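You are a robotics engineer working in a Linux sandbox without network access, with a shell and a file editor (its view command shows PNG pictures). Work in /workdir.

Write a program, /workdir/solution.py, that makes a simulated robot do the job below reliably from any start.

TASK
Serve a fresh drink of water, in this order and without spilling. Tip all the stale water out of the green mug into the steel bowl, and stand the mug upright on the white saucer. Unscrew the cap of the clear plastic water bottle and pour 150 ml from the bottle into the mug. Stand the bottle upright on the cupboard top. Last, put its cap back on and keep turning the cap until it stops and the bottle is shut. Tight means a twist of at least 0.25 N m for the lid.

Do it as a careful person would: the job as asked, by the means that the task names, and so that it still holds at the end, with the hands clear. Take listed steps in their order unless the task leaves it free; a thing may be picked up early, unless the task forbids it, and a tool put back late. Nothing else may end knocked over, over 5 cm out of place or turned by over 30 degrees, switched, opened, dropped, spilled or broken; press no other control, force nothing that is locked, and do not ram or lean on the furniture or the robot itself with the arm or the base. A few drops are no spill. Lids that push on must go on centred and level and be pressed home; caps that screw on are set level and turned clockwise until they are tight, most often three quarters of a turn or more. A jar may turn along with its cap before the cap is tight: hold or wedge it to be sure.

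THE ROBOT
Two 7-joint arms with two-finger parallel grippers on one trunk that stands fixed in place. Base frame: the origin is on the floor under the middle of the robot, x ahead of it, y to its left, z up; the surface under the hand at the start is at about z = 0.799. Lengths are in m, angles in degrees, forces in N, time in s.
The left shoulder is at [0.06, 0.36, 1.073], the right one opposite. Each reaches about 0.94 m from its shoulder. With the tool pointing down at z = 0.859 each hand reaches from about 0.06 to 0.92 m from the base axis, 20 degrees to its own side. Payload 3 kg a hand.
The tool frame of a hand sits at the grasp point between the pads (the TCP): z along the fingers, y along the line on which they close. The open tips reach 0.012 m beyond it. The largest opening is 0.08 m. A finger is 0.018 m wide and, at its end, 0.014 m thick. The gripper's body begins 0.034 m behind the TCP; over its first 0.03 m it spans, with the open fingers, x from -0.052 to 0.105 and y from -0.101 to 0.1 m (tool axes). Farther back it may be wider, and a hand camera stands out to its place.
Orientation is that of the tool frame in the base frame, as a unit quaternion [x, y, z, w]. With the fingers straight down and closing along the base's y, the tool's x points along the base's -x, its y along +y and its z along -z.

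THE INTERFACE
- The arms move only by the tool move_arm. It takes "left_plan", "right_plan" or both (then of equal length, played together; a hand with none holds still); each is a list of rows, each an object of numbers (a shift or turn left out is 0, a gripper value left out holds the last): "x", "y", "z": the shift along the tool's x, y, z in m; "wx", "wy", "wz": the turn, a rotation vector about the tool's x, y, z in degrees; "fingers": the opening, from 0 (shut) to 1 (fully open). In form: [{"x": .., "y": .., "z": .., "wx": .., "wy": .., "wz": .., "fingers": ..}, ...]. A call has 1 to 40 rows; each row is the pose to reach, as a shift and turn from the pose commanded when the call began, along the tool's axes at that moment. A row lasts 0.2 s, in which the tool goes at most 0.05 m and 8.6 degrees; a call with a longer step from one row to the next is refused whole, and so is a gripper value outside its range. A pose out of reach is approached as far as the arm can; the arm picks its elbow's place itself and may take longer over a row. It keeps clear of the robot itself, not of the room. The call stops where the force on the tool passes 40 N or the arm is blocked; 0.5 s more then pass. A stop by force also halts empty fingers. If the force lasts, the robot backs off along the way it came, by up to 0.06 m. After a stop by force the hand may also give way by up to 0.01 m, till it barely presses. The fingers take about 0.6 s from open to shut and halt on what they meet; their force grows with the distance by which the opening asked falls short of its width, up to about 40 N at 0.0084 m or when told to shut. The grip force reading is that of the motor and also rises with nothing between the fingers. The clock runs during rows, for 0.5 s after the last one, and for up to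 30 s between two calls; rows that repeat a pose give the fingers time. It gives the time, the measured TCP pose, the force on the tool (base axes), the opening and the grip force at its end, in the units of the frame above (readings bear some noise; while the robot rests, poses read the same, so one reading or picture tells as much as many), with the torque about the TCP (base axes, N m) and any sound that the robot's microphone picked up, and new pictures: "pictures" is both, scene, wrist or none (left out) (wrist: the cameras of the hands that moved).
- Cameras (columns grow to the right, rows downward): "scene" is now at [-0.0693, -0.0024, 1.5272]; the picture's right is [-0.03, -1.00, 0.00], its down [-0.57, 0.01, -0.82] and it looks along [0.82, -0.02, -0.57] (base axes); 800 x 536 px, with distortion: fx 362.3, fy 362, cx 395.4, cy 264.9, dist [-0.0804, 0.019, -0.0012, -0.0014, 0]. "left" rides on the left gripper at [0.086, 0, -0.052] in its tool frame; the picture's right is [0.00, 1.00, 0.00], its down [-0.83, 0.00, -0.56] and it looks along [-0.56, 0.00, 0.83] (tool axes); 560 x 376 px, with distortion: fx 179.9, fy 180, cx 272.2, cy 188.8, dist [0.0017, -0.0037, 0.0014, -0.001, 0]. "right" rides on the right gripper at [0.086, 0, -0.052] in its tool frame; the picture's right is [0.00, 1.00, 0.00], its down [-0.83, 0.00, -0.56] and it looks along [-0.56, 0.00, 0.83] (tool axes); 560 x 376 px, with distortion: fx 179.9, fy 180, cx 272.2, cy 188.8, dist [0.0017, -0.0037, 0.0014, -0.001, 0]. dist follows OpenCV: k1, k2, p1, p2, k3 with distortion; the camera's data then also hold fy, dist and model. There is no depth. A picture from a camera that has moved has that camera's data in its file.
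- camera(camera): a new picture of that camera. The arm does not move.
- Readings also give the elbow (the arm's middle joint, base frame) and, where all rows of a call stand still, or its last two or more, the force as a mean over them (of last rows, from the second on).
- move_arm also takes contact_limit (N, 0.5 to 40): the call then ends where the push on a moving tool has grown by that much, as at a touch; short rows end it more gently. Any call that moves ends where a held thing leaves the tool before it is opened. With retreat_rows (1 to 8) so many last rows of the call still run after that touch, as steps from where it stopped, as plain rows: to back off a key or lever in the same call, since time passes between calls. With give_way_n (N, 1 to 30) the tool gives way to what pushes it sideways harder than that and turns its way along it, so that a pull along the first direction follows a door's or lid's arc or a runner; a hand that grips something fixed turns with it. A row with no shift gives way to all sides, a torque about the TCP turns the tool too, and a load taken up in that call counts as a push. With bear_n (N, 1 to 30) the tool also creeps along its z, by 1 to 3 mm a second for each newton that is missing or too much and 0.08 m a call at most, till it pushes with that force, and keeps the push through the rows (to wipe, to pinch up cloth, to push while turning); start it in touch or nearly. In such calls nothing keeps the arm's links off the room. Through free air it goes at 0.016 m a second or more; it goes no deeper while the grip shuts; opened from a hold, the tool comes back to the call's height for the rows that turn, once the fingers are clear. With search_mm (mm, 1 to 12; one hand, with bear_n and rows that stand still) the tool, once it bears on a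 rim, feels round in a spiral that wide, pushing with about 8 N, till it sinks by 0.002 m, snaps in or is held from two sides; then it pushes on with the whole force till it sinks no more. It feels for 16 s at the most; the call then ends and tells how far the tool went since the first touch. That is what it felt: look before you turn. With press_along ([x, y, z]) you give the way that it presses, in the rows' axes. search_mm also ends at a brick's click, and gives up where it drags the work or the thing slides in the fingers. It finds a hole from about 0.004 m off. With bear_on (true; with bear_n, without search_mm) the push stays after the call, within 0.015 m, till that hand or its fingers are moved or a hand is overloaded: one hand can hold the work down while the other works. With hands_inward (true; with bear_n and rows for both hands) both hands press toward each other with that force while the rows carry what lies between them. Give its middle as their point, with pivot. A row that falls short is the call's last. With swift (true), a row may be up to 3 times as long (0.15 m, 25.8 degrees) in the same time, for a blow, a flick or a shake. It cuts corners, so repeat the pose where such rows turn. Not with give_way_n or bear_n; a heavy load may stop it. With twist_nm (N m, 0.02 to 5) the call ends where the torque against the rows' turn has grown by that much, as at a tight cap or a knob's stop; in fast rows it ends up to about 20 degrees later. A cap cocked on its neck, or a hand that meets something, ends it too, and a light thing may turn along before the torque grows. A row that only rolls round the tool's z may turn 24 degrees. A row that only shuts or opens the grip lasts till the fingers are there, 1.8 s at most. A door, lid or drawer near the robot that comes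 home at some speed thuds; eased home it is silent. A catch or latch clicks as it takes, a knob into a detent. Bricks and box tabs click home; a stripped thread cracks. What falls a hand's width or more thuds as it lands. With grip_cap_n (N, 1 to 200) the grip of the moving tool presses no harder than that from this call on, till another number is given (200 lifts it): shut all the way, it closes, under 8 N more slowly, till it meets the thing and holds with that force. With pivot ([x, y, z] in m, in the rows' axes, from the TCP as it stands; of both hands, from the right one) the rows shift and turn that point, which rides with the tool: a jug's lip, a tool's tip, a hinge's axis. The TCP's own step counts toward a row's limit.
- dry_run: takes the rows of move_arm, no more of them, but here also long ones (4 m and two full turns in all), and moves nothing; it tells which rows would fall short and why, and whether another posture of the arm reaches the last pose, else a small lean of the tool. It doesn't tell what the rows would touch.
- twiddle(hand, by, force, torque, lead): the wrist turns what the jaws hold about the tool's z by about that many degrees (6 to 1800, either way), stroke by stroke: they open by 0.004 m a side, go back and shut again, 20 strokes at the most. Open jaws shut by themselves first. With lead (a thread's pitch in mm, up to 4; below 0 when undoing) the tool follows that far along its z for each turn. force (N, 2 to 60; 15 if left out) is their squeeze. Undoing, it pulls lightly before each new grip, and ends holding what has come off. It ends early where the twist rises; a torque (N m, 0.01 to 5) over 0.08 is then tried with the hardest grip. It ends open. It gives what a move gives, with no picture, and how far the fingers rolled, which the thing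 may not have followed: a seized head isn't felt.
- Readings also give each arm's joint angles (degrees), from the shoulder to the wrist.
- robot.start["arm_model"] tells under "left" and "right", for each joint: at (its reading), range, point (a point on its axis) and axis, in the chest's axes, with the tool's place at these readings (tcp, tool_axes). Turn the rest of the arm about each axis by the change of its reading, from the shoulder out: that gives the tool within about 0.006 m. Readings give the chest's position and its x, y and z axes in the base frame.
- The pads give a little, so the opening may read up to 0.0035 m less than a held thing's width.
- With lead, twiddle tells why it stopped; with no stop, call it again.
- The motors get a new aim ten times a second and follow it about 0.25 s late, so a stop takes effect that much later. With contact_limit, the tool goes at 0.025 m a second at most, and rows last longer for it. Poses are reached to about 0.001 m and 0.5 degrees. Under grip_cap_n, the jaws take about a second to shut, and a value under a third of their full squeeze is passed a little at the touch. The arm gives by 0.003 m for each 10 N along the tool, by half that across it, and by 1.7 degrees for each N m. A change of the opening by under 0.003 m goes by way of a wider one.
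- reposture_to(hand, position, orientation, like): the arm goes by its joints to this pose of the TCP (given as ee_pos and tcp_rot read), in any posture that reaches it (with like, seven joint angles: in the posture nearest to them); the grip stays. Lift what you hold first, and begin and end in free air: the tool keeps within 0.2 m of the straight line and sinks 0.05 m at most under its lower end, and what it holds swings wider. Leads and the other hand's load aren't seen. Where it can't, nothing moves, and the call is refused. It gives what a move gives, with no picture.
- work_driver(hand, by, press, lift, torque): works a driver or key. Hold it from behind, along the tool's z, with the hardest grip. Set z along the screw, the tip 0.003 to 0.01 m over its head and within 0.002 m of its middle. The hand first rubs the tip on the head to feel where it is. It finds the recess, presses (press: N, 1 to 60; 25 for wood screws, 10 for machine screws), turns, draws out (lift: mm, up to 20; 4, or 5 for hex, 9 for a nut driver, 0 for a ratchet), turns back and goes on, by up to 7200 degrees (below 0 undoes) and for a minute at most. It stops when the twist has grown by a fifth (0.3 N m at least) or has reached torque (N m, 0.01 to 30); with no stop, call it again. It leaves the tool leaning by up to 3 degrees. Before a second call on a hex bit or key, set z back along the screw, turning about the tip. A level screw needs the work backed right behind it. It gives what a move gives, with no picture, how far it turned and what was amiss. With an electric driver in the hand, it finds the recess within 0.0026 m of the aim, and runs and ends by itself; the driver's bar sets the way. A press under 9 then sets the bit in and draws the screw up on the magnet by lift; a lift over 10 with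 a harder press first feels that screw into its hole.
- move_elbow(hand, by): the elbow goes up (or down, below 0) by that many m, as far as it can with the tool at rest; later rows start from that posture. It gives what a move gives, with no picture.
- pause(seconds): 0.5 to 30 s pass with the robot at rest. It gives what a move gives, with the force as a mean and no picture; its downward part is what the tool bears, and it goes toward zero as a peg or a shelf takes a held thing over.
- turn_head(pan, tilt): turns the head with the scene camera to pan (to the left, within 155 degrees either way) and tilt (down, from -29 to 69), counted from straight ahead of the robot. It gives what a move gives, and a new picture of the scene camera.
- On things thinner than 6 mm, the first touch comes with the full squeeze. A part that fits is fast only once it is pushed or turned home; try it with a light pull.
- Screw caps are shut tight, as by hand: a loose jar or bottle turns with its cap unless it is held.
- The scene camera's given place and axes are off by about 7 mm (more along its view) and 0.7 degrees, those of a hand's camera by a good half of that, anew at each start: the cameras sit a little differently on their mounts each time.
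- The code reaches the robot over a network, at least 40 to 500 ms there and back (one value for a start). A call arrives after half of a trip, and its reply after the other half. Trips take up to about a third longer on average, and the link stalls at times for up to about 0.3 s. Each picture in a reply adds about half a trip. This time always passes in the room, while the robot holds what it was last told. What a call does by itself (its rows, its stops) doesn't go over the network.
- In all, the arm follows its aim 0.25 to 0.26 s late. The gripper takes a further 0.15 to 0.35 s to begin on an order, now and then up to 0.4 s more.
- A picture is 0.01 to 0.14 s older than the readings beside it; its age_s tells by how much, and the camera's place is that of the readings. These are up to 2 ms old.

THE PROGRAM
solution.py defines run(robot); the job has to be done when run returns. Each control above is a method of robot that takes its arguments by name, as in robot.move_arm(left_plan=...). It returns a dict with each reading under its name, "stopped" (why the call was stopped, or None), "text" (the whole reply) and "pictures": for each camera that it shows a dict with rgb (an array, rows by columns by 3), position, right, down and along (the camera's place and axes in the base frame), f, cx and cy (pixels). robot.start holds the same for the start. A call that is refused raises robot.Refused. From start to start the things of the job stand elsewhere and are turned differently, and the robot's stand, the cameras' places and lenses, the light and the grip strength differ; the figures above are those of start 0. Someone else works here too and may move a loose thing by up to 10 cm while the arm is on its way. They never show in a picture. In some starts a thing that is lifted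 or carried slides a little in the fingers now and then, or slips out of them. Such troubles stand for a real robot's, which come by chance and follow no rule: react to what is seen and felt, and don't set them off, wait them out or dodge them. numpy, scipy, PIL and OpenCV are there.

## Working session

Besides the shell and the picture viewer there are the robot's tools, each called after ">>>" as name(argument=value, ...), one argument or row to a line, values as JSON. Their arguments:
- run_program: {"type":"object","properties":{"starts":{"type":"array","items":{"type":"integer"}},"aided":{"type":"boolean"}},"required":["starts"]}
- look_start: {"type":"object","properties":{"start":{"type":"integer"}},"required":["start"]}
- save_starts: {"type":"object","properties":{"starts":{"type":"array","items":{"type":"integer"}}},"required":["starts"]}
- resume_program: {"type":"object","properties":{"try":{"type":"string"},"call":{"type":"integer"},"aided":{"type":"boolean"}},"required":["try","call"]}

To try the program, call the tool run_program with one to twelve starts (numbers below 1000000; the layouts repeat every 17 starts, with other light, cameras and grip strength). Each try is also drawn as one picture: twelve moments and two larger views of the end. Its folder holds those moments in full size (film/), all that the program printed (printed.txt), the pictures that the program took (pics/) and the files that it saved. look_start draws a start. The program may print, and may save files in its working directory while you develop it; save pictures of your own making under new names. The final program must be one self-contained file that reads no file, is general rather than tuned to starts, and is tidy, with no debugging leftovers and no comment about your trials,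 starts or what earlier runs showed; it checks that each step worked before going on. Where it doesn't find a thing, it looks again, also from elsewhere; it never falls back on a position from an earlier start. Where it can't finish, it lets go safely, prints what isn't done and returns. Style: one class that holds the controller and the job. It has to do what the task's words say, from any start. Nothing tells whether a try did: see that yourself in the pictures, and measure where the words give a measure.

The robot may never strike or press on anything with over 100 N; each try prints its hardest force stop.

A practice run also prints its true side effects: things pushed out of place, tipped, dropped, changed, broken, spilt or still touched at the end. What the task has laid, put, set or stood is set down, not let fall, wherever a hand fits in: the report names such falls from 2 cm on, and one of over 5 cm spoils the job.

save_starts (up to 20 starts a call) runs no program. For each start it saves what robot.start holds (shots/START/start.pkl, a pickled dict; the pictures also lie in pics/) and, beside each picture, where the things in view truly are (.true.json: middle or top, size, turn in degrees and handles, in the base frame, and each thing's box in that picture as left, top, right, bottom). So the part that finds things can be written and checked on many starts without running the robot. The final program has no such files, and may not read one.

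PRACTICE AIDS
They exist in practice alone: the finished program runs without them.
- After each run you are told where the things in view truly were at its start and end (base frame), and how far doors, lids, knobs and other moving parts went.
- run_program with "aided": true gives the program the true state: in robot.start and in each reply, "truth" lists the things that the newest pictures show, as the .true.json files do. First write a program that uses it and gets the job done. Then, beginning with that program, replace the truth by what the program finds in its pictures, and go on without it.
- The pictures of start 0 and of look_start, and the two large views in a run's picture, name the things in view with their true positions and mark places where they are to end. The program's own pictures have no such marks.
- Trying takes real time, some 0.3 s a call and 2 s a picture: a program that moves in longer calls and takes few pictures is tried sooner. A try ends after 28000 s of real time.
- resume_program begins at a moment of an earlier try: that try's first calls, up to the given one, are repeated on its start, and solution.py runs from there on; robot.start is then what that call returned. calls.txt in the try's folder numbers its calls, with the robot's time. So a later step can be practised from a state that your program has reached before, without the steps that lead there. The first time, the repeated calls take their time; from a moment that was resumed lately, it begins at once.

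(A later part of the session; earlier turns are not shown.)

>>> run_program(
  starts=[24,25,26,27,28,29,30,31,32,33,34,35],
  aided=true,
)

```text
start 24: the program crashed; ended at 170 s after 69 calls; force stops 3, the hardest at 50 N; side effects: spilled 32 ml or g; mug was dropped, not set down; something was spilt; picture: runs/008_start24/film.png
truly, at the start (base frame, m): mug middle [0.643, 0.203, 0.847], turned 171.0 degrees; steel bowl middle [0.911, -0.002, 0.835], turned -56.0 degrees; saucer middle [0.657, -0.133, 0.81], turned 180.0 degrees; water bottle middle [0.615, 0.096, 0.906], turned 160.0 degrees; cupboard top top [0.791, -0.15, 0.8], turned -90.0 degrees; lid middle [0.615, 0.096, 1.01], turned 160.0 degrees; kettle lid middle [0.832, 0.295, 1.015], turned to -0.0 degrees (shut 0.0, open 82.0); box lid middle [0.711, -0.32, 0.897], turned -90.0 degrees; gift box middle [0.711, -0.32, 0.848], turned -90.0 degrees; kettle middle [0.831, 0.267, 0.914], turned -90.0 degrees; kettle switch middle [0.734, 0.242, 0.838], turned to 0.0 degrees (shut 0.0, open 14.0)
truly, at the end (base frame, m): mug middle [0.72, 0.177, 0.847], turned 44.0 degrees; steel bowl middle [0.911, -0.002, 0.835], turned -56.0 degrees; saucer middle [0.657, -0.133, 0.81], turned 180.0 degrees; water bottle middle [0.615, 0.096, 0.906], turned 160.0 degrees; cupboard top top [0.791, -0.15, 0.8], turned -90.0 degrees; kettle lid middle [0.832, 0.295, 1.015], turned to -0.0 degrees (shut 0.0, open 82.0); kettle switch middle [0.734, 0.242, 0.838], turned to 0.0 degrees (shut 0.0, open 14.0); kettle middle [0.831, 0.267, 0.914], turned -90.0 degrees; kettle base middle [0.831, 0.298, 0.811], turned -90.0 degrees
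truly, parts that move: kettle lid turns from 0 (shut) to 82 (open) degrees: -0 at the start, -0 to -0 on the way, -0 at the end; kettle switch turns from 0 (shut) to 14 (open) degrees: 0 at the start, 0 to 0 on the way, 0 at the end; dial turns from 0 (shut) to 355 (open) degrees: 0 at the start, 0 to 0 on the way, 0 at the end; left cupboard door turns from 0 (shut) to 108 (open) degrees: 0 at the start, 0 to 0 on the way, 0 at the end
Trouble: the mug still cannot be gripped from the side
Trouble: the right arm was stopped: stopped in row 23 (left hand): the force on the tool passed its limit at 45 N (the readings are from after the stop) (hand on the other arm); the commanded pose is now the measured one
Traceback (most recent call last):
  File "solution.py", line 942, in do_job
    self.serve_mug()
    ~~~~~~~~~~~~~~^^
  File "solution.py", line 751, in serve_mug
    self.empty_mug(hand)
    ~~~~~~~~~~~~~~^^^^^^
  File "solution.py", line 1017, in empty_mug
    pour = self.carry_to(hand, 'bowl', lambda: self.mug_pours(hand, self.holds[hand]))
  File "solution.py", line 720, in carry_to
    path = self.carry(hand, goals())
  File "solution.py", line 712, in carry
    self.follow(hand, way)
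    ~~~~~~~~~~~^^^^^^^^^^^
  File "solution.py", line 381, in follow
    raise RuntimeError(f'the {hand} arm was stopped: {self.readings["stopped"]}')
RuntimeError: the right arm was stopped: stopped in row 23 (left hand): the force on the tool passed its limit at 45 N (the readings are from after the stop) (hand on the other arm); the commanded pose is now the measured one

During handling of the above exception, another exception occurred:

Traceback (most recent call last):
  File "solution.py", line 1043, in run
    robot.W.do_job()
    ~~~~~~~~~~~~~~^^
  File "solution.py", line 949, in do_job
    self.free_hands()
    ~~~~~~~~~~~~~~~^^
  File "solution.py", line 935, in free_hands
    self.rise(hand)
    ~~~~~~~~~^^^^^^
  File "solution.py", line 405, in rise
    self.travel(hand, self.overhead(hand, self.holds[hand], self.place(hand)))
    ~~~~~~~~~~~^^^^^^^^^^^^^^^^^^^^^^^^^^^^^^^^^^^^^^^^^^^^^^^^^^^^^^^^^^^^^^^
  File "solution.py", line 1013, in travel
    self.follow(hand, path[1:] if len(path) > 1 else path, fingers=self.free_opening(hand))
    ~~~~~~~~~~~^^^^^^^^^^^^^^^^^^^^^^^^^^^^^^^^^^^^^^^^^^^^^^^^^^^^^^^^^^^^^^^^^^^^^^^^^^^^
  File "solution.py", line 381, in follow
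    raise RuntimeError(f'the {hand} arm was stopped: {self.readings["stopped"]}')
RuntimeError: the right arm was stopped: stopped in row 4 (left hand): the force on the tool passed its limit at 45 N (the readings are from after the stop) (hand on the other arm); the commanded pose is now the measured one

start 25: the program ran to its end; ended at 144 s after 76 calls; force stops 0; side effects: water is still touched; picture: runs/008_start25/film.png
truly, at the start (base frame, m): mug middle [0.666, 0.012, 0.847], turned 144.0 degrees; steel bowl middle [0.917, -0.027, 0.835], turned -139.0 degrees; saucer middle [0.691, -0.158, 0.81], turned -90.0 degrees; water bottle middle [0.625, 0.348, 0.906], turned -18.0 degrees; cupboard top top [0.791, -0.15, 0.8], turned -90.0 degrees; lid middle [0.625, 0.348, 1.01], turned -18.0 degrees; kettle lid middle [0.832, 0.294, 1.015], turned to -0.0 degrees (shut 0.0, open 82.0); kettle switch middle [0.735, 0.242, 0.838], turned to 0.0 degrees (shut 0.0, open 14.0); kettle middle [0.831, 0.266, 0.914], turned -90.0 degrees
truly, at the end (base frame, m): mug middle [0.711, -0.155, 0.854], turned 16.0 degrees; steel bowl middle [0.917, -0.027, 0.835], turned -139.0 degrees; saucer middle [0.691, -0.158, 0.81], turned -90.0 degrees; water bottle middle [0.644, 0.076, 0.906], turned -42.0 degrees; cupboard top top [0.791, -0.15, 0.8], turned -90.0 degrees; lid middle [0.644, 0.076, 1.01], turned -42.0 degrees; kettle switch middle [0.735, 0.242, 0.838], turned to 0.0 degrees (shut 0.0, open 14.0); kettle middle [0.831, 0.266, 0.914], turned -90.0 degrees; kettle lid middle [0.832, 0.294, 1.015], turned to -0.0 degrees (shut 0.0, open 82.0); kettle base middle [0.831, 0.298, 0.811], turned -90.0 degrees; dial middle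 [0.921, -0.21, 0.848], turned to 0.0 degrees (shut 0.0, open 355.0); kitchen timer middle [0.921, -0.21, 0.817], turned -90.0 degrees; box lid middle [0.711, -0.32, 0.897], turned -90.0 degrees; gift box middle [0.711, -0.32, 0.848], turned -90.0 degrees; left cupboard door middle [0.565, 0.149, 0.441], turned to 0.0 degrees (shut 0.0, open 108.0)
truly, parts that move: kettle lid turns from 0 (shut) to 82 (open) degrees: -0 at the start, -0 to -0 on the way, -0 at the end; kettle switch turns from 0 (shut) to 14 (open) degrees: 0 at the start, 0 to 0 on the way, 0 at the end; dial turns from 0 (shut) to 355 (open) degrees: 0 at the start, 0 to 0 on the way, 0 at the end; left cupboard door turns from 0 (shut) to 108 (open) degrees: 0 at the start, 0 to 0 on the way, 0 at the end

start 26: the program ran to its end; ended at 124 s after 75 calls; force stops 0; side effects: water is still touched; picture: runs/008_start26/film.png
truly, at the start (base frame, m): mug middle [0.889, -0.114, 0.847], turned 4.0 degrees; steel bowl middle [0.868, 0.042, 0.835], turned -78.0 degrees; saucer middle [0.741, -0.158, 0.81], turned -90.0 degrees; water bottle middle [0.667, 0.197, 0.906], turned -103.0 degrees; cupboard top top [0.841, -0.15, 0.8], turned -90.0 degrees; lid middle [0.667, 0.197, 1.01], turned -103.0 degrees; kettle lid middle [0.882, 0.295, 1.015], turned to -0.0 degrees (shut 0.0, open 82.0); box lid middle [0.761, -0.32, 0.897], turned -90.0 degrees; kettle switch middle [0.784, 0.242, 0.838], turned to 0.0 degrees (shut 0.0, open 14.0); kettle middle [0.881, 0.267, 0.914], turned -90.0 degrees; gift box middle [0.761, -0.32, 0.848], turned -90.0 degrees
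truly, at the end (base frame, m): mug middle [0.761, -0.163, 0.854], turned -18.0 degrees; steel bowl middle [0.868, 0.042, 0.835], turned -78.0 degrees; saucer middle [0.741, -0.158, 0.81], turned -90.0 degrees; water bottle middle [0.694, -0.007, 0.906], turned -124.0 degrees; cupboard top top [0.841, -0.15, 0.8], turned -90.0 degrees; lid middle [0.694, -0.007, 1.01], turned -124.0 degrees; kettle switch middle [0.784, 0.242, 0.838], turned to 0.0 degrees (shut 0.0, open 14.0); box lid middle [0.761, -0.32, 0.897], turned -90.0 degrees; gift box middle [0.761, -0.32, 0.848], turned -90.0 degrees; kettle middle [0.881, 0.267, 0.914], turned -90.0 degrees; dial middle [0.971, -0.21, 0.848], turned to 0.0 degrees (shut 0.0, open 355.0); kitchen timer middle [0.971, -0.21, 0.817], turned -90.0 degrees; kettle lid middle [0.882, 0.295, 1.015], turned to -0.0 degrees (shut 0.0, open 82.0); kettle base middle [0.881, 0.298, 0.811], turned -90.0 degrees; tongs middle [0.895, -0.345, 0.815], turned -90.0 degrees
truly, parts that move: kettle lid turns from 0 (shut) to 82 (open) degrees: -0 at the start, -0 to -0 on the way, -0 at the end; kettle switch turns from 0 (shut) to 14 (open) degrees: 0 at the start, 0 to 0 on the way, 0 at the end; dial turns from 0 (shut) to 355 (open) degrees: 0 at the start, 0 to 0 on the way, 0 at the end; left cupboard door turns from 0 (shut) to 108 (open) degrees: 0 at the start, 0 to 0 on the way, 0 at the end

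start 27: the program ran to its end; ended at 130 s after 78 calls; force stops 0; side effects: water is still touched; picture: runs/008_start27/film.png
truly, at the start (base frame, m): mug middle [0.634, 0.054, 0.847], turned -140.0 degrees; steel bowl middle [0.875, 0.016, 0.835], turned -177.0 degrees; saucer middle [0.647, -0.126, 0.81], turned -172.0 degrees; water bottle middle [0.661, 0.301, 0.906], turned -145.0 degrees; cupboard top top [0.791, -0.15, 0.8], turned -90.0 degrees; lid middle [0.661, 0.301, 1.01], turned -145.0 degrees; kettle lid middle [0.832, 0.295, 1.015], turned to -0.0 degrees (shut 0.0, open 82.0); box lid middle [0.711, -0.32, 0.897], turned -90.0 degrees; kettle switch middle [0.734, 0.242, 0.838], turned to 0.0 degrees (shut 0.0, open 14.0); gift box middle [0.711, -0.32, 0.848], turned -90.0 degrees; kettle middle [0.831, 0.267, 0.914], turned -90.0 degrees
truly, at the end (base frame, m): mug middle [0.663, -0.139, 0.854], turned -40.0 degrees; steel bowl middle [0.875, 0.016, 0.835], turned -177.0 degrees; saucer middle [0.647, -0.126, 0.81], turned -172.0 degrees; water bottle middle [0.646, 0.076, 0.906], turned -162.0 degrees; cupboard top top [0.791, -0.15, 0.8], turned -90.0 degrees; lid middle [0.646, 0.076, 1.01], turned -162.0 degrees; kettle switch middle [0.734, 0.242, 0.838], turned to 0.0 degrees (shut 0.0, open 14.0); kettle middle [0.831, 0.267, 0.914], turned -90.0 degrees; kettle lid middle [0.832, 0.295, 1.015], turned to -0.0 degrees (shut 0.0, open 82.0); kettle base middle [0.831, 0.298, 0.811], turned -90.0 degrees; dial middle [0.921, -0.21, 0.848], turned to 0.0 degrees (shut 0.0, open 355.0); kitchen timer middle [0.921, -0.21, 0.817], turned -90.0 degrees; box lid middle [0.711, -0.32, 0.897], turned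 -90.0 degrees; gift box middle [0.711, -0.32, 0.848], turned -90.0 degrees; left cupboard door middle [0.565, 0.149, 0.441], turned to 0.0 degrees (shut 0.0, open 108.0)
truly, parts that move: kettle lid turns from 0 (shut) to 82 (open) degrees: -0 at the start, -0 to -0 on the way, -0 at the end; kettle switch turns from 0 (shut) to 14 (open) degrees: 0 at the start, 0 to 0 on the way, 0 at the end; dial turns from 0 (shut) to 355 (open) degrees: 0 at the start, 0 to 0 on the way, 0 at the end; left cupboard door turns from 0 (shut) to 108 (open) degrees: 0 at the start, 0 to 0 on the way, 0 at the end

start 28: the program ran to its end; ended at 91 s after 59 calls; force stops 0; side effects: water is still touched; picture: runs/008_start28/film.png
truly, at the start (base frame, m): mug middle [0.627, 0.046, 0.847], turned 14.0 degrees; steel bowl middle [0.879, 0.02, 0.835], turned -176.0 degrees; saucer middle [0.691, -0.108, 0.81], turned -90.0 degrees; water bottle middle [0.641, 0.29, 0.906], turned 92.0 degrees; cupboard top top [0.791, -0.1, 0.8], turned -90.0 degrees; lid middle [0.641, 0.29, 1.01], turned 92.0 degrees; box lid middle [0.711, -0.27, 0.897], turned -90.0 degrees; gift box middle [0.711, -0.27, 0.848], turned -90.0 degrees; kettle lid middle [0.832, 0.345, 1.015], turned to -0.0 degrees (shut 0.0, open 82.0); kettle switch middle [0.734, 0.292, 0.838], turned to 0.0 degrees (shut 0.0, open 14.0)
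truly, at the end (base frame, m): mug middle [0.708, -0.115, 0.854], turned -18.0 degrees; steel bowl middle [0.879, 0.02, 0.835], turned -176.0 degrees; saucer middle [0.691, -0.108, 0.81], turned -90.0 degrees; water bottle middle [0.646, 0.075, 0.906], turned 73.0 degrees; cupboard top top [0.791, -0.1, 0.8], turned -90.0 degrees; lid middle [0.646, 0.075, 1.01], turned 73.0 degrees; kettle switch middle [0.734, 0.292, 0.838], turned to 0.0 degrees (shut 0.0, open 14.0); kettle middle [0.831, 0.317, 0.914], turned -90.0 degrees; kettle lid middle [0.832, 0.345, 1.015], turned to -0.0 degrees (shut 0.0, open 82.0); kettle base middle [0.831, 0.348, 0.811], turned -90.0 degrees; box lid middle [0.711, -0.27, 0.897], turned -90.0 degrees; gift box middle [0.711, -0.27, 0.848], turned -90.0 degrees; dial middle [0.921, -0.16, 0.848], turned to 0.0 degrees (shut 0.0, open 355.0); kitchen timer middle [0.921, -0.16, 0.817], turned -90.0 degrees; tongs middle [0.845, -0.295, 0.815], turned -90.0 degrees
truly, parts that move: kettle lid turns from 0 (shut) to 82 (open) degrees: -0 at the start, -0 to -0 on the way, -0 at the end; kettle switch turns from 0 (shut) to 14 (open) degrees: 0 at the start, 0 to 0 on the way, 0 at the end; dial turns from 0 (shut) to 355 (open) degrees: 0 at the start, 0 to 0 on the way, 0 at the end

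start 29: the program ran to its end; ended at 237 s after 121 calls; force stops 1, the hardest at 43 N; side effects: water is still touched; picture: runs/008_start29/film.png
truly, at the start (base frame, m): mug middle [0.675, -0.022, 0.847], turned 76.0 degrees; steel bowl middle [0.955, -0.116, 0.835], turned -96.0 degrees; saucer middle [0.769, -0.185, 0.81], turned 84.0 degrees; water bottle middle [0.722, 0.326, 0.906], turned -39.0 degrees; cupboard top top [0.841, -0.2, 0.8], turned -90.0 degrees; lid middle [0.722, 0.326, 1.01], turned -39.0 degrees; kettle lid middle [0.882, 0.244, 1.015], turned to -0.0 degrees (shut 0.0, open 82.0); kettle switch middle [0.785, 0.192, 0.838], turned to 0.0 degrees (shut 0.0, open 14.0)
truly, at the end (base frame, m): mug middle [0.788, -0.191, 0.854], turned -16.0 degrees; steel bowl middle [0.989, -0.091, 0.835], turned -90.0 degrees; saucer middle [0.769, -0.185, 0.81], turned 84.0 degrees; water bottle middle [0.695, -0.008, 0.906], turned -70.0 degrees; cupboard top top [0.841, -0.2, 0.8], turned -90.0 degrees; lid middle [0.695, -0.008, 1.01], turned -70.0 degrees; kettle switch middle [0.785, 0.192, 0.838], turned to 0.0 degrees (shut 0.0, open 14.0); kettle middle [0.881, 0.216, 0.914], turned -90.0 degrees; kettle lid middle [0.882, 0.244, 1.015], turned to -0.0 degrees (shut 0.0, open 82.0); kettle base middle [0.881, 0.248, 0.811], turned -90.0 degrees; box lid middle [0.761, -0.37, 0.897], turned -90.0 degrees; gift box middle [0.761, -0.37, 0.848], turned -90.0 degrees; dial middle [0.971, -0.26, 0.848], turned to 0.0 degrees (shut 0.0, open 355.0); kitchen timer middle [0.971, -0.26, 0.817], turned -90.0 degrees; tongs middle [0.894, -0.395, 0.815], turned -90.0 degrees; left cupboard door middle [0.615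, 0.099, 0.441], turned to 0.0 degrees (shut 0.0, open 108.0)
truly, parts that move: kettle lid turns from 0 (shut) to 82 (open) degrees: -0 at the start, -0 to -0 on the way, -0 at the end; kettle switch turns from 0 (shut) to 14 (open) degrees: 0 at the start, 0 to 0 on the way, 0 at the end; dial turns from 0 (shut) to 355 (open) degrees: 0 at the start, 0 to 0 on the way, 0 at the end; left cupboard door turns from 0 (shut) to 108 (open) degrees: 0 at the start, 0 to 0 on the way, 0 at the end
Trouble: the right arm was stopped: stopped in row 3 (right hand): the force on the tool passed its limit at 43 N (the readings are from after the stop); the commanded pose is now the measured one

start 30: the program ran to its end; ended at 95 s after 57 calls; force stops 0; side effects: water is still touched; picture: runs/008_start30/film.png
truly, at the start (base frame, m): mug middle [0.692, 0.008, 0.847], turned 47.0 degrees; steel bowl middle [0.91, -0.056, 0.835], turned -165.0 degrees; saucer middle [0.667, -0.206, 0.81], turned 180.0 degrees; water bottle middle [0.607, 0.159, 0.906], turned 10.0 degrees; cupboard top top [0.791, -0.2, 0.8], turned -90.0 degrees; lid middle [0.607, 0.159, 1.01], turned 10.0 degrees; kettle lid middle [0.832, 0.244, 1.015], turned to -0.0 degrees (shut 0.0, open 82.0); box lid middle [0.711, -0.37, 0.897], turned -90.0 degrees; gift box middle [0.711, -0.37, 0.848], turned -90.0 degrees; kettle switch middle [0.735, 0.192, 0.838], turned to 0.0 degrees (shut 0.0, open 14.0)
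truly, at the end (base frame, m): mug middle [0.685, -0.201, 0.854], turned 18.0 degrees; steel bowl middle [0.91, -0.056, 0.835], turned -165.0 degrees; saucer middle [0.667, -0.206, 0.81], turned 180.0 degrees; water bottle middle [0.645, 0.076, 0.906], turned 10.0 degrees; cupboard top top [0.791, -0.2, 0.8], turned -90.0 degrees; lid middle [0.645, 0.076, 1.01], turned 10.0 degrees; kettle switch middle [0.735, 0.192, 0.838], turned to 0.0 degrees (shut 0.0, open 14.0); kettle middle [0.831, 0.216, 0.914], turned -90.0 degrees; kettle lid middle [0.832, 0.244, 1.015], turned to -0.0 degrees (shut 0.0, open 82.0); kettle base middle [0.831, 0.248, 0.811], turned -90.0 degrees; dial middle [0.921, -0.26, 0.848], turned to 0.0 degrees (shut 0.0, open 355.0); left cupboard door middle [0.565, 0.099, 0.441], turned to 0.0 degrees (shut 0.0, open 108.0); kitchen timer middle [0.921, -0.26, 0.817], turned -90.0 degrees; kettle base plug middle [1.008, 0.34, 0.94], turned -90.0 degrees
truly, parts that move: kettle lid turns from 0 (shut) to 82 (open) degrees: -0 at the start, -0 to -0 on the way, -0 at the end; kettle switch turns from 0 (shut) to 14 (open) degrees: 0 at the start, 0 to 0 on the way, 0 at the end; dial turns from 0 (shut) to 355 (open) degrees: 0 at the start, 0 to 0 on the way, 0 at the end; left cupboard door turns from 0 (shut) to 108 (open) degrees: 0 at the start, 0 to 0 on the way, 0 at the end

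start 31: the program ran to its end; ended at 147 s after 76 calls; force stops 0; side effects: water is still touched; picture: runs/008_start31/film.png
truly, at the start (base frame, m): mug middle [0.735, 0.05, 0.847], turned -151.0 degrees; steel bowl middle [0.929, -0.056, 0.835], turned 1.0 degrees; saucer middle [0.689, -0.111, 0.81], turned -8.0 degrees; water bottle middle [0.667, 0.359, 0.906], turned 150.0 degrees; cupboard top top [0.841, -0.15, 0.8], turned -90.0 degrees; lid middle [0.667, 0.359, 1.01], turned 150.0 degrees; kettle lid middle [0.882, 0.294, 1.015], turned to -0.0 degrees (shut 0.0, open 82.0); kettle switch middle [0.785, 0.242, 0.838], turned to 0.0 degrees (shut 0.0, open 14.0)
truly, at the end (base frame, m): mug middle [0.703, -0.123, 0.854], turned -37.0 degrees; steel bowl middle [0.929, -0.056, 0.835], turned 1.0 degrees; saucer middle [0.689, -0.111, 0.81], turned -8.0 degrees; water bottle middle [0.682, 0.029, 0.906], turned 130.0 degrees; cupboard top top [0.841, -0.15, 0.8], turned -90.0 degrees; lid middle [0.682, 0.029, 1.01], turned 130.0 degrees; kettle switch middle [0.785, 0.242, 0.838], turned to 0.0 degrees (shut 0.0, open 14.0); kettle middle [0.881, 0.266, 0.914], turned -90.0 degrees; kettle lid middle [0.882, 0.294, 1.015], turned to -0.0 degrees (shut 0.0, open 82.0); kettle base middle [0.881, 0.298, 0.811], turned -90.0 degrees; box lid middle [0.761, -0.32, 0.897], turned -90.0 degrees; gift box middle [0.761, -0.32, 0.848], turned -90.0 degrees; dial middle [0.971, -0.21, 0.848], turned to 0.0 degrees (shut 0.0, open 355.0); kitchen timer middle [0.971, -0.21, 0.817], turned -90.0 degrees; tongs middle [0.894, -0.345, 0.815], turned -90.0 degrees
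truly, parts that move: kettle lid turns from 0 (shut) to 82 (open) degrees: -0 at the start, -0 to -0 on the way, -0 at the end; kettle switch turns from 0 (shut) to 14 (open) degrees: 0 at the start, 0 to 0 on the way, 0 at the end; dial turns from 0 (shut) to 355 (open) degrees: 0 at the start, 0 to 0 on the way, 0 at the end; left cupboard door turns from 0 (shut) to 108 (open) degrees: 0 at the start, 0 to 0 on the way, 0 at the end

start 32: the program ran to its end; ended at 166 s after 99 calls; force stops 0; side effects: water is still touched; picture: runs/008_start32/film.png
truly, at the start (base frame, m): mug middle [0.712, 0.029, 0.847], turned 150.0 degrees; steel bowl middle [0.91, -0.004, 0.835], turned 180.0 degrees; saucer middle [0.691, -0.158, 0.81], turned -90.0 degrees; water bottle middle [0.603, 0.137, 0.906], turned 87.0 degrees; cupboard top top [0.791, -0.15, 0.8], turned -90.0 degrees; lid middle [0.603, 0.137, 1.01], turned 87.0 degrees; kettle lid middle [0.832, 0.295, 1.015], turned to -0.0 degrees (shut 0.0, open 82.0); kettle switch middle [0.734, 0.242, 0.838], turned to 0.0 degrees (shut 0.0, open 14.0); box lid middle [0.711, -0.32, 0.897], turned -90.0 degrees; kettle middle [0.831, 0.267, 0.914], turned -90.0 degrees
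truly, at the end (base frame, m): mug middle [0.711, -0.156, 0.854], turned 10.0 degrees; steel bowl middle [0.91, -0.004, 0.835], turned 180.0 degrees; saucer middle [0.691, -0.158, 0.81], turned -90.0 degrees; water bottle middle [0.646, 0.076, 0.906], turned 86.0 degrees; cupboard top top [0.791, -0.15, 0.8], turned -90.0 degrees; lid middle [0.646, 0.076, 1.01], turned 86.0 degrees; kettle switch middle [0.734, 0.242, 0.838], turned to 0.0 degrees (shut 0.0, open 14.0); kettle middle [0.831, 0.267, 0.914], turned -90.0 degrees; kettle lid middle [0.832, 0.295, 1.015], turned to -0.0 degrees (shut 0.0, open 82.0); kettle base middle [0.831, 0.298, 0.811], turned -90.0 degrees; dial middle [0.921, -0.21, 0.848], turned to 0.0 degrees (shut 0.0, open 355.0); kitchen timer middle [0.921, -0.21, 0.817], turned -90.0 degrees; box lid middle [0.711, -0.32, 0.897], turned -90.0 degrees; gift box middle [0.711, -0.32, 0.848], turned -90.0 degrees; left cupboard door middle [0.565, 0.149, 0.441], turned to 0.0 degrees (shut 0.0, open 108.0)
truly, parts that move: kettle lid turns from 0 (shut) to 82 (open) degrees: -0 at the start, -0 to -0 on the way, -0 at the end; kettle switch turns from 0 (shut) to 14 (open) degrees: 0 at the start, 0 to 0 on the way, 0 at the end; dial turns from 0 (shut) to 355 (open) degrees: 0 at the start, 0 to 0 on the way, 0 at the end; left cupboard door turns from 0 (shut) to 108 (open) degrees: 0 at the start, 0 to 0 on the way, 0 at the end
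Trouble: the mug still cannot be gripped from the side

start 33: the program ran to its end; ended at 136 s after 76 calls; force stops 0; side effects: water is still touched; picture: runs/008_start33/film.png
truly, at the start (base frame, m): mug middle [0.642, 0.022, 0.847], turned -88.0 degrees; steel bowl middle [0.926, 0.008, 0.835], turned 59.0 degrees; saucer middle [0.716, -0.136, 0.81], turned 88.0 degrees; water bottle middle [0.622, 0.137, 0.906], turned 176.0 degrees; cupboard top top [0.791, -0.15, 0.8], turned -90.0 degrees; lid middle [0.622, 0.137, 1.01], turned 176.0 degrees; kettle lid middle [0.832, 0.294, 1.015], turned to -0.0 degrees (shut 0.0, open 82.0); box lid middle [0.711, -0.32, 0.897], turned -90.0 degrees; kettle switch middle [0.735, 0.242, 0.838], turned to 0.0 degrees (shut 0.0, open 14.0); kettle middle [0.831, 0.266, 0.914], turned -90.0 degrees; gift box middle [0.711, -0.32, 0.848], turned -90.0 degrees
truly, at the end (base frame, m): mug middle [0.729, -0.148, 0.854], turned -42.0 degrees; steel bowl middle [0.926, 0.008, 0.835], turned 59.0 degrees; saucer middle [0.716, -0.136, 0.81], turned 88.0 degrees; water bottle middle [0.643, 0.078, 0.906], turned 175.0 degrees; lid middle [0.643, 0.078, 1.01], turned 175.0 degrees; kettle switch middle [0.735, 0.242, 0.838], turned to 0.0 degrees (shut 0.0, open 14.0); kettle middle [0.831, 0.266, 0.914], turned -90.0 degrees; kettle lid middle [0.832, 0.294, 1.015], turned to -0.0 degrees (shut 0.0, open 82.0); kettle base middle [0.831, 0.298, 0.811], turned -90.0 degrees; dial middle [0.921, -0.21, 0.848], turned to 0.0 degrees (shut 0.0, open 355.0); kitchen timer middle [0.921, -0.21, 0.817], turned -90.0 degrees; box lid middle [0.711, -0.32, 0.897], turned -90.0 degrees; gift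 box middle [0.711, -0.32, 0.848], turned -90.0 degrees; left cupboard door middle [0.565, 0.149, 0.441], turned to 0.0 degrees (shut 0.0, open 108.0)
truly, parts that move: kettle lid turns from 0 (shut) to 82 (open) degrees: -0 at the start, -0 to -0 on the way, -0 at the end; kettle switch turns from 0 (shut) to 14 (open) degrees: 0 at the start, 0 to 0 on the way, 0 at the end; dial turns from 0 (shut) to 355 (open) degrees: 0 at the start, 0 to 0 on the way, 0 at the end; left cupboard door turns from 0 (shut) to 108 (open) degrees: 0 at the start, 0 to 0 on the way, 0 at the end

start 34: the program ran to its end; ended at 120 s after 75 calls; force stops 0; side effects: water is still touched; picture: runs/008_start34/film.png
truly, at the start (base frame, m): mug middle [0.637, 0.049, 0.847], turned -147.0 degrees; steel bowl middle [0.895, 0.079, 0.835], turned 164.0 degrees; saucer middle [0.691, -0.108, 0.81], turned -90.0 degrees; water bottle middle [0.645, 0.173, 0.906], turned 3.0 degrees; cupboard top top [0.791, -0.1, 0.8], turned -90.0 degrees; lid middle [0.645, 0.173, 1.01], turned 3.0 degrees; kettle lid middle [0.832, 0.344, 1.015], turned to -0.0 degrees (shut 0.0, open 82.0); box lid middle [0.711, -0.27, 0.897], turned -90.0 degrees; kettle switch middle [0.735, 0.292, 0.838], turned to 0.0 degrees (shut 0.0, open 14.0); kettle middle [0.831, 0.316, 0.914], turned -90.0 degrees
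truly, at the end (base frame, m): mug middle [0.702, -0.121, 0.854], turned -51.0 degrees; steel bowl middle [0.895, 0.079, 0.835], turned 164.0 degrees; saucer middle [0.691, -0.108, 0.81], turned -90.0 degrees; water bottle middle [0.645, 0.076, 0.906], turned -5.0 degrees; cupboard top top [0.791, -0.1, 0.8], turned -90.0 degrees; lid middle [0.645, 0.076, 1.01], turned -5.0 degrees; kettle switch middle [0.735, 0.292, 0.838], turned to 0.0 degrees (shut 0.0, open 14.0); kettle middle [0.831, 0.316, 0.914], turned -90.0 degrees; kettle lid middle [0.832, 0.344, 1.015], turned to -0.0 degrees (shut 0.0, open 82.0); kettle base middle [0.831, 0.348, 0.811], turned -90.0 degrees; box lid middle [0.711, -0.27, 0.897], turned -90.0 degrees; gift box middle [0.711, -0.27, 0.848], turned -90.0 degrees; dial middle [0.921, -0.16, 0.848], turned to 0.0 degrees (shut 0.0, open 355.0); kitchen timer middle [0.921, -0.16, 0.817], turned -90.0 degrees; tongs middle [0.844, -0.295, 0.815], turned -90.0 degrees
truly, parts that move: kettle lid turns from 0 (shut) to 82 (open) degrees: -0 at the start, -0 to -0 on the way, -0 at the end; kettle switch turns from 0 (shut) to 14 (open) degrees: 0 at the start, 0 to 0 on the way, 0 at the end; dial turns from 0 (shut) to 355 (open) degrees: 0 at the start, 0 to 0 on the way, 0 at the end; left cupboard door turns from 0 (shut) to 108 (open) degrees: 0 at the start, 0 to 0 on the way, 0 at the end

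start 35: the program ran to its end; ended at 122 s after 78 calls; force stops 0; side effects: water is still touched; picture: runs/008_start35/film.png
truly, at the start (base frame, m): mug middle [0.626, 0.003, 0.847], turned -112.0 degrees; steel bowl middle [0.915, -0.042, 0.835], turned -34.0 degrees; saucer middle [0.691, -0.158, 0.81], turned -90.0 degrees; water bottle middle [0.626, 0.26, 0.906], turned -2.0 degrees; cupboard top top [0.791, -0.15, 0.8], turned -90.0 degrees; lid middle [0.626, 0.26, 1.01], turned -2.0 degrees; box lid middle [0.711, -0.32, 0.897], turned -90.0 degrees; gift box middle [0.711, -0.32, 0.848], turned -90.0 degrees; kettle lid middle [0.832, 0.295, 1.015], turned to -0.0 degrees (shut 0.0, open 82.0); kettle switch middle [0.734, 0.242, 0.838], turned to 0.0 degrees (shut 0.0, open 14.0)
truly, at the end (base frame, m): mug middle [0.706, -0.171, 0.854], turned -44.0 degrees; steel bowl middle [0.915, -0.042, 0.835], turned -34.0 degrees; saucer middle [0.691, -0.158, 0.81], turned -90.0 degrees; water bottle middle [0.646, 0.076, 0.906], turned -10.0 degrees; cupboard top top [0.791, -0.15, 0.8], turned -90.0 degrees; lid middle [0.646, 0.076, 1.01], turned -10.0 degrees; kettle switch middle [0.734, 0.242, 0.838], turned to 0.0 degrees (shut 0.0, open 14.0); kettle middle [0.831, 0.267, 0.914], turned -90.0 degrees; kettle lid middle [0.832, 0.295, 1.015], turned to -0.0 degrees (shut 0.0, open 82.0); kettle base middle [0.831, 0.298, 0.811], turned -90.0 degrees; dial middle [0.921, -0.21, 0.848], turned to 0.0 degrees (shut 0.0, open 355.0); kitchen timer middle [0.921, -0.21, 0.817], turned -90.0 degrees; box lid middle [0.711, -0.32, 0.897], turned -90.0 degrees; gift box middle [0.711, -0.32, 0.848], turned -90.0 degrees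; left cupboard door middle [0.565, 0.149, 0.441], turned to 0.0 degrees (shut 0.0, open 108.0)
truly, parts that move: kettle lid turns from 0 (shut) to 82 (open) degrees: -0 at the start, -0 to -0 on the way, -0 at the end; kettle switch turns from 0 (shut) to 14 (open) degrees: 0 at the start, 0 to 0 on the way, 0 at the end; dial turns from 0 (shut) to 355 (open) degrees: 0 at the start, 0 to 0 on the way, 0 at the end; left cupboard door turns from 0 (shut) to 108 (open) degrees: 0 at the start, 0 to 0 on the way, 0 at the end
```

```bash
cd /workdir/dev; cat > lg.sh <<'EOF'
# lg.sh run from to : compact log
awk -v a=$2 -v b=$3 '/^ *[0-9]+ w/{n=$1} n>=a&&n<=b' /workdir/runs/$1/log.txt | sed -e 's/<module>\///; s/  */ /g; s/, {})//; s/, /,/g' | cut -c1-${4:-170}
EOF
bash lg.sh 008_start24 12 70; 
```

```text
 12 w 60 t 27.4 move_arm serve_mug/take_mug/take l p[0.6619,0.2371,0.911] q[-3,23,16,113,-9,45,18] F[-0.1,0.0,0.7] w0.0366
 13 w 64 t 29.8 move_arm serve_mug/take_mug/take l p[0.6616,0.2358,0.8715] q[-2,28,14,113,-10,41,19] F[0.2,0.7,0.4] w0.0366
 14 w 66 t 29.8 camera confirm_between_fingers/aim/look 
 15 w 70 t 31.9 move_arm take_mug/take/grip l p[0.6615,0.2355,0.8718] q[-3,28,15,113,-10,41,18] F[-1.1,-0.8,0.8] w0.0056
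 mug ([0.643,0.202,0.848],172.0,1
 16 w 77 t 33.5 move_arm serve_mug/take_mug/lift l p[0.6621,0.2358,0.8954] q[-3,25,15,113,-10,44,18] F[0.4,0.8,-3.4] w0.0055
 mug ([0.644,0.202,0.871],173.0,2
 17 w 81 t 35.3 pause take_mug/lift/weigh 1 L[-0.16,-0.04,-3.89] R[-0.13,-0.13,-0.1]
 mug ([0.644,0.202,0.871],172.0,2
 18 w 98 t 40.5 move_arm serve_mug/take_mug l p[0.7655,0.0226,0.9733] q[14,55,23,52,-19,76,-28] F[0.4,0.9,-4.0] w0.0055
 mug ([0.728,0.022,0.949],112.0,2
 19 w 114 t 45.7 move_arm serve_mug/take_mug l p[0.6515,-0.0262,0.896] q[6,45,35,87,-29,57,-72] F[0.0,-0.4,-2.9] w0.0055
 mug ([0.632,0.007,0.872],51.0,1
 20 w 122 t 48.6 move_arm serve_mug/take_mug/set_down l p[0.6521,-0.027,0.8721] q[7,47,34,86,-30,56,-72] F[0.0,0.0,-2.9] w0.0055 STOP stopped in row 10 (left hand): the f
 mug ([0.633,0.006,0.848],51.0,1
 21 w 125 t 50.0 move_arm take_mug/let_go/grip l p[0.6521,-0.027,0.8722] q[7,47,34,87,-30,56,-72] F[0.1,-0.2,0.0] w0.0356
 mug ([0.633,0.006,0.847],52.0,0
 22 w 127 t 51.9 move_arm serve_mug/take_mug/let_go l p[0.6514,-0.027,0.9324] q[6,42,36,86,-27,61,-73] F[0.9,0.3,-0.1] w0.0356
 23 w 129 t 51.9 camera serve_mug/take_mug/look 
 24 w 134 t 56.2 move_arm watch/rise/travel l p[0.63,-0.0115,1.1991] q[6,30,40,65,-18,92,-79] F[0.6,-0.2,0.0] w0.0356
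 25 w 138 t 59.1 reposture take_mug/watch/reposture l p[0.6803,0.3291,1.1999] q[-33,14,41,85,-9,84,-71] F[0.4,0.2,-0.9] w0.0356
 26 w 144 t 59.1 camera _run_code/look 
 27 w 146 t 59.1 camera _run_code/look 
 28 w 192 t 85.8 reposture take_mug/take/reposture l p[0.5902,-0.0266,1.1998] q[5,23,41,74,-15,88,-15] F[0.1,-0.4,-0.3] w0.0356
 29 w 195 t 85.8 camera take/aim/look 
 30 w 198 t 88.5 move_arm take_mug/take/travel l p[0.5892,-0.0262,1.0813] q[3,23,40,92,-15,71,-15] F[-0.6,0.1,0.9] w0.0356
 31 w 200 t 88.5 camera take_mug/take/travel 
 32 w 203 t 91.6 move_arm take_mug/take/travel l p[0.5897,-0.0282,0.9304] q[6,32,34,101,-22,54,-10] F[0.5,1.1,-0.1] w0.0356
 33 w 206 t 91.6 camera take/aim/look 
 34 w 208 t 93.1 move_arm serve_mug/take_mug/take l p[0.59,-0.0275,0.9118] q[7,34,34,101,-23,52,-10] F[-0.1,-1.1,0.3] w0.0356
 35 w 213 t 96.5 move_arm serve_mug/take_mug/take l p[0.5894,-0.0276,0.8699] q[8,38,31,102,-25,48,-8] F[0.3,0.6,0.4] w0.0356
 36 w 215 t 96.5 camera confirm_between_fingers/aim/look 
 37 w 219 t 98.5 move_arm take_mug/take/grip l p[0.5893,-0.0274,0.8709] q[8,37,31,102,-26,47,-8] F[1.5,1.5,1.9] w0.0057
 mug ([0.632,0.005,0.848],51.0,1
 38 w 224 t 100.1 move_arm serve_mug/take_mug/lift l p[0.5884,-0.0276,0.8956] q[7,35,33,102,-24,50,-10] F[0.0,-1.2,-4.2] w0.0057
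 mug ([0.631,0.004,0.871],51.0,2
 39 w 228 t 101.9 pause take_mug/lift/weigh 1 L[-0.16,0.01,-3.78] R[0.11,0.12,0.07]
 40 w 253 t 110.8 move_arm serve_mug/take_mug l p[0.6007,0.2632,0.8973] q[-20,17,30,127,-14,39,-42] F[0.0,0.0,-3.4] w0.0054
 mug ([0.644,0.295,0.873],49.0,3
 41 w 261 t 113.7 move_arm serve_mug/take_mug/set_down l p[0.6008,0.2624,0.8727] q[-20,21,30,127,-18,36,-39] F[-1.5,0.0,-2.2] w0.0054 STOP stopped in row 11 (left hand): 
 mug ([0.644,0.294,0.849],49.0,2
 42 w 264 t 115.3 move_arm take_mug/let_go/grip l p[0.6009,0.2624,0.8728] q[-20,21,30,127,-18,36,-39] F[0.4,-0.7,0.2] w0.0355
 mug ([0.642,0.295,0.847],49.0,0
 43 w 267 t 117.1 move_arm serve_mug/take_mug/let_go l p[0.6004,0.2624,0.9328] q[-23,13,34,126,-11,43,-44] F[-0.8,-0.8,0.0] w0.0355
 44 w 270 t 117.1 camera serve_mug/take_mug/look 
 45 w 276 t 121.4 move_arm watch/rise/travel l p[0.6008,0.2645,1.1998] q[-24,-3,33,103,2,80,-53] F[-0.3,-0.8,-0.6] w0.0355
 46 w 278 t 123.0 reposture take_mug/watch/reposture l p[0.6802,0.3295,1.2003] q[-24,13,31,85,-7,84,-73] F[-1.0,-0.5,1.1] w0.0355
 47 w 295 t 132.3 reposture take_mug/take/reposture r p[0.4919,0.1653,1.1998] q[30,3,26,117,-122,43,-49] F[0.6,-0.3,0.2] w0.0801
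 48 w 297 t 132.3 camera take/aim/look 
 49 w 301 t 135.3 move_arm take_mug/take/travel r p[0.5295,0.2112,1.0364] q[32,27,28,110,-137,59,-39] F[-0.6,0.7,-0.8] w0.0801
 50 w 303 t 135.3 camera take_mug/take/travel 
 51 w 308 t 138.7 move_arm take_mug/take/travel r p[0.5664,0.2559,0.8729] q[38,54,24,91,-146,65,-36] F[0.6,0.2,0.5] w0.0801
 52 w 309 t 138.7 camera take/aim/look 
 53 w 311 t 140.1 move_arm serve_mug/take_mug/take r p[0.5853,0.264,0.8732] q[38,57,23,86,-147,62,-37] F[-1.1,0.5,0.0] w0.0801
 54 w 316 t 142.8 move_arm serve_mug/take_mug/take r p[0.6236,0.2786,0.8693] q[38,63,22,74,-147,57,-40] F[1.0,0.6,0.0] w0.0801
 55 w 318 t 142.8 camera confirm_between_fingers/aim/look 
 56 w 322 t 145.1 move_arm take_mug/take/grip r p[0.6237,0.2786,0.8695] q[38,63,22,74,-147,57,-40] F[0.2,0.2,-1.1] w0.0770
 57 w 326 t 146.9 move_arm serve_mug/take_mug/lift r p[0.6237,0.2778,0.8944] q[36,60,24,76,-146,56,-42] F[0.6,0.8,-3.2] w0.0770
 mug ([0.642,0.294,0.873],49.0,0
 58 w 329 t 148.7 pause take_mug/lift/weigh 1 L[-0.13,-0.14,0.08] R[0.08,0.13,-3.66]
 59 w 335 t 151.1 reposture take_mug/watch/reposture l p[0.6573,0.1378,1.2] q[-2,16,27,80,-7,86,-55] F[-0.2,0.0,0.2] w0.0355
 60 w 337 t 151.1 camera serve_mug/empty_mug/look 
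 61 w 339 t 151.1 camera serve_mug/empty_mug/look 
 mug ([0.642,0.294,0.872],49.0,0
 62 w 341 t 151.1 camera serve_mug/empty_mug/look 
 mug ([0.642,0.294,0.873],49.0,0
 63 w 368 t 162.5 move_arm empty_mug/carry_to/carry r p[0.7185,0.1373,1.1186] q[24,34,22,87,-131,46,-55] F[3.9,-1.4,-5.3] w0.0773 STOP stopped in row 23 (left hand): the 
 mug ([0.74,0.147,1.094],35.0,4
 64 w 378 t 164.1 move_arm free_hands/set_down r p[0.7165,0.1395,1.1143] q[24,34,22,87,-130,47,-56] F[1.8,0.3,-3.3] w0.0773 STOP stopped in row 4 (right hand): the force 
 mug ([0.738,0.15,1.09],35.0,4
 65 w 389 t 165.6 move_arm free_hands/let_go/grip r p[0.7152,0.1405,1.1142] q[24,34,22,87,-130,47,-56] F[0.1,0.9,1.9] w0.0801 | heard: thud
 mug ([0.72,0.177,0.848],44.0,0
 66 w 397 t 167.4 move_arm free_hands/let_go r p[0.6847,0.1277,1.1159] q[24,28,22,94,-123,45,-59] F[2.5,-0.3,-3.0] w0.0801 STOP stopped in row 5 (left hand): the force on
 mug ([0.72,0.177,0.847],44.0,0
 67 w 405 t 167.4 camera free_hands/look 
 68 w 411 t 167.4 camera free_hands/look 
 69 w 415 t 169.8 move_arm free_hands/rise/travel r p[0.6718,0.1124,1.1241] q[24,24,22,99,-124,46,-54] F[-0.7,-0.7,-0.1] w0.0801 STOP stopped in row 4 (left hand): the fo
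```

View /workdir/runs/008_start24/film.png

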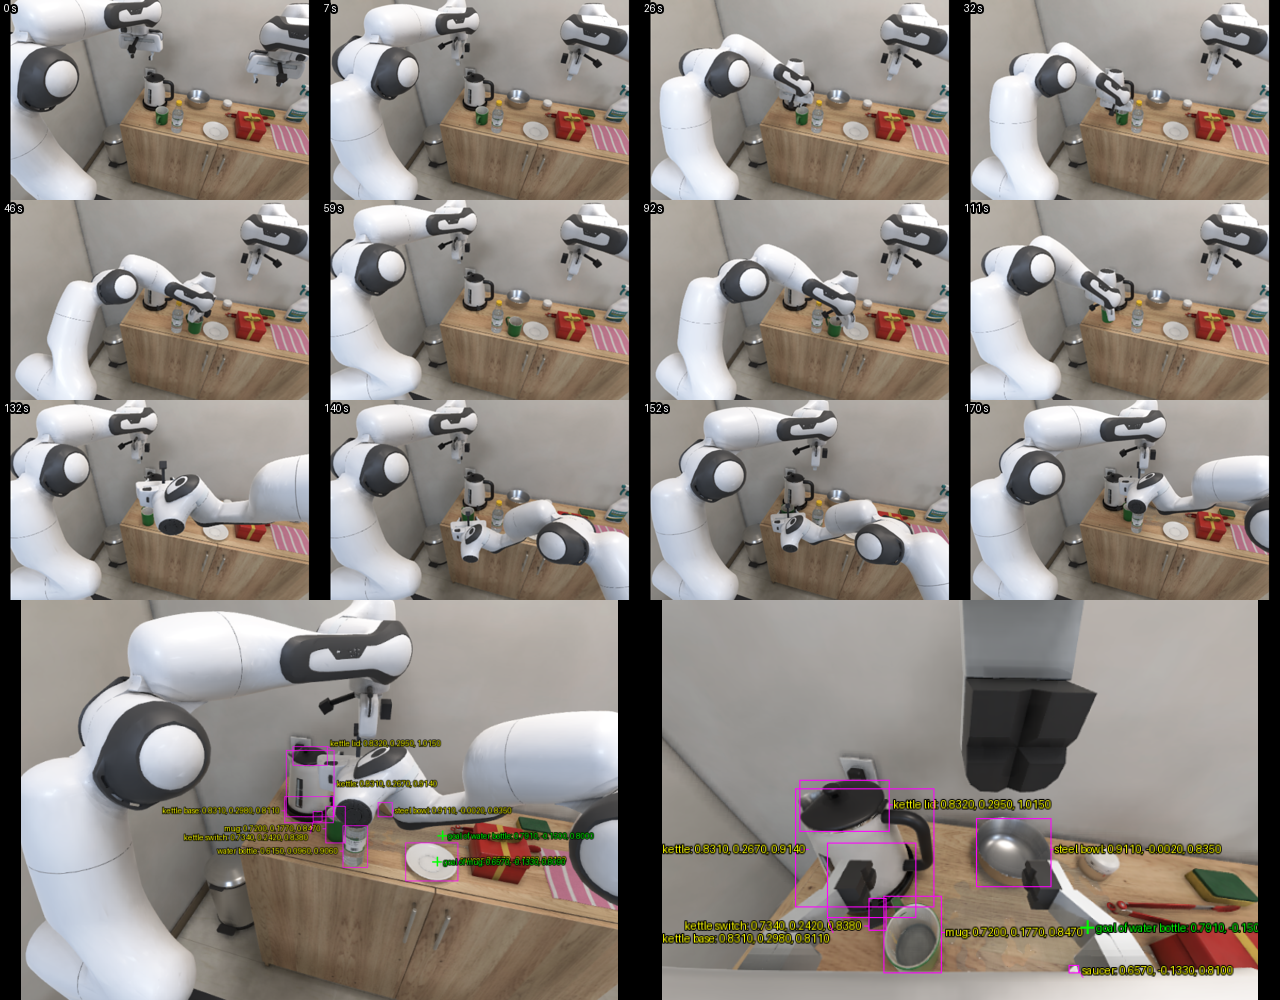

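```bash
cd /workdir/dev; grep -n -A3 -B6 "passed its limit" ../runs/008_start29/log.txt | sed -e 's/<module>\///; s/  */ /g; s/, {})//; s/, /,/g' | cut -c1-190 | head -40; echo; bash lg.sh 008_start32 17 46 130 | grep -v camera
```

```text
54- 40 w 167 t 77.4 camera serve_mug/empty_mug/look 
55- 41 w 186 t 84.7 move_arm empty_mug/carry_to/carry r p[0.919,-0.1663,0.9658] q[2,56,19,68,-140,38,-48] F[-26.6,-4.0,4.4] w0.0778
56- mug ([0.924,-0.161,0.913],19.0,27
57- steel bowl ([0.99,-0.107,0.836],-89.0,1
58- 42 w 190 t 84.7 camera empty_mug/carry_to/look 
59- mug ([0.924,-0.162,0.913],19.0,27
60: 43 w 197 t 87.0 move_arm empty_mug/carry_to/carry r p[0.9186,-0.1661,0.9666] q[2,56,20,69,-145,42,-45] F[-2.4,-0.1,0.2] w0.0777 STOP stopped in row 3 (right hand): the force on the tool 
61- mug ([0.927,-0.163,0.911],18.0,25
62- steel bowl ([0.99,-0.101,0.838],-85.0,3
63- 44 w 204 t 88.3 move_arm free_hands/set_down r p[0.9187,-0.1666,0.9665] q[2,56,20,69,-145,42,-45] F[-2.2,-0.7,0.5] w0.0778 STOP stopped in row 2 (right hand): the force on the tool chang

 17 w 63 t 28.2 pause take_mug/lift/weigh 1 L[-0.02,0.2,0.13] R[0.1,0.02,-3.69]
 18 w 76 t 33.5 move_arm serve_mug/take_mug r p[0.7053,0.022,0.8978] q[24,48,10,73,-8,60,-46] F[-0.1,-0.3,-3.9] w0.0058
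 mug ([0.753,0.029,0.871],47.0,2
 19 w 85 t 36.1 move_arm serve_mug/take_mug/set_down r p[0.7048,0.0223,0.8744] q[24,50,10,73,-9,58,-45] F[0.4,0.8,-2.4] w0.0058 ST
 mug ([0.752,0.029,0.848],47.0,1
 20 w 87 t 37.4 move_arm take_mug/let_go/grip r p[0.7048,0.0223,0.8744] q[24,50,10,73,-9,58,-45] F[-0.4,-0.4,-0.1] w0.0355
 mug ([0.751,0.03,0.847],47.0,0
 21 w 90 t 39.1 move_arm serve_mug/take_mug/let_go r p[0.7061,0.0228,0.9338] q[24,46,10,71,-8,64,-46] F[0.9,0.5,-0.7] w0.0355
 23 w 100 t 42.9 move_arm free_hands/let_go/grip r p[0.7058,0.0233,0.9339] q[24,46,10,71,-8,64,-46] F[0.0,0.0,0.1] w0.0355
 24 w 103 t 44.6 move_arm free_hands/let_go r p[0.7041,0.022,0.9945] q[23,42,11,68,-8,70,-46] F[-0.1,0.1,-0.1] w0.0355
 27 w 111 t 48.3 move_arm free_hands/rise/travel r p[0.6459,-0.0109,1.2003] q[22,26,13,64,-6,91,-47] F[-0.1,-0.3,-0.1] w0.0355
 30 w 127 t 56.3 reposture take_mug/take/reposture r p[0.6546,-0.0303,1.2001] q[14,26,22,65,-10,91,-86] F[0.7,0.3,0.5] w0.0355
 32 w 134 t 58.7 move_arm take_mug/take/travel r p[0.682,-0.0157,1.0638] q[13,32,21,76,-12,74,-85] F[1.1,0.1,-0.3] w0.0355
 34 w 139 t 61.2 move_arm take_mug/take/travel r p[0.705,-0.0049,0.9322] q[15,43,19,77,-15,62,-84] F[-0.7,0.3,0.7] w0.0355
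 36 w 143 t 62.6 move_arm serve_mug/take_mug/take r p[0.7078,-0.002,0.9108] q[16,46,19,76,-16,61,-84] F[-0.3,0.7,-0.5] w0.0355
 37 w 146 t 64.9 move_arm serve_mug/take_mug/take r p[0.707,-0.0008,0.8713] q[16,49,18,77,-16,57,-83] F[-0.4,-0.6,0.6] w0.0355
 39 w 152 t 66.7 move_arm take_mug/take/grip r p[0.7072,-0.001,0.8722] q[16,49,18,77,-16,56,-83] F[0.2,-0.5,1.7] w0.0051
 mug ([0.75,0.031,0.848],48.0,1
 40 w 157 t 68.2 move_arm serve_mug/take_mug/lift r p[0.7067,-0.0012,0.897] q[16,47,19,76,-16,59,-84] F[0.0,-0.4,-3.2] w0.0051
 mug ([0.749,0.031,0.872],48.0,1
 41 w 161 t 69.9 pause take_mug/lift/weigh 1 L[0.12,-0.08,-0.07] R[0.14,-0.13,-3.84]
 42 w 164 t 71.2 move_arm serve_mug/take_mug r p[0.7094,-0.0024,0.8956] q[16,47,18,76,-16,59,-83] F[0.6,0.1,-4.0] w0.0051
 mug ([0.753,0.029,0.87],48.0,1
 43 w 170 t 73.7 move_arm serve_mug/take_mug/set_down r p[0.7094,-0.0029,0.8731] q[16,49,18,76,-16,57,-83] F[0.5,-0.4,-2.2] w0.005
 mug ([0.752,0.029,0.848],48.0,1
 44 w 174 t 75.2 move_arm take_mug/let_go/grip r p[0.7094,-0.0029,0.8732] q[16,49,18,76,-16,57,-83] F[-0.1,-0.1,0.1] w0.0361
 mug ([0.751,0.028,0.847],48.0,0
 45 w 177 t 76.9 move_arm serve_mug/take_mug/let_go r p[0.7087,-0.004,0.9332] q[15,44,19,75,-15,63,-84] F[-0.1,0.2,0.4] w0.0361
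```

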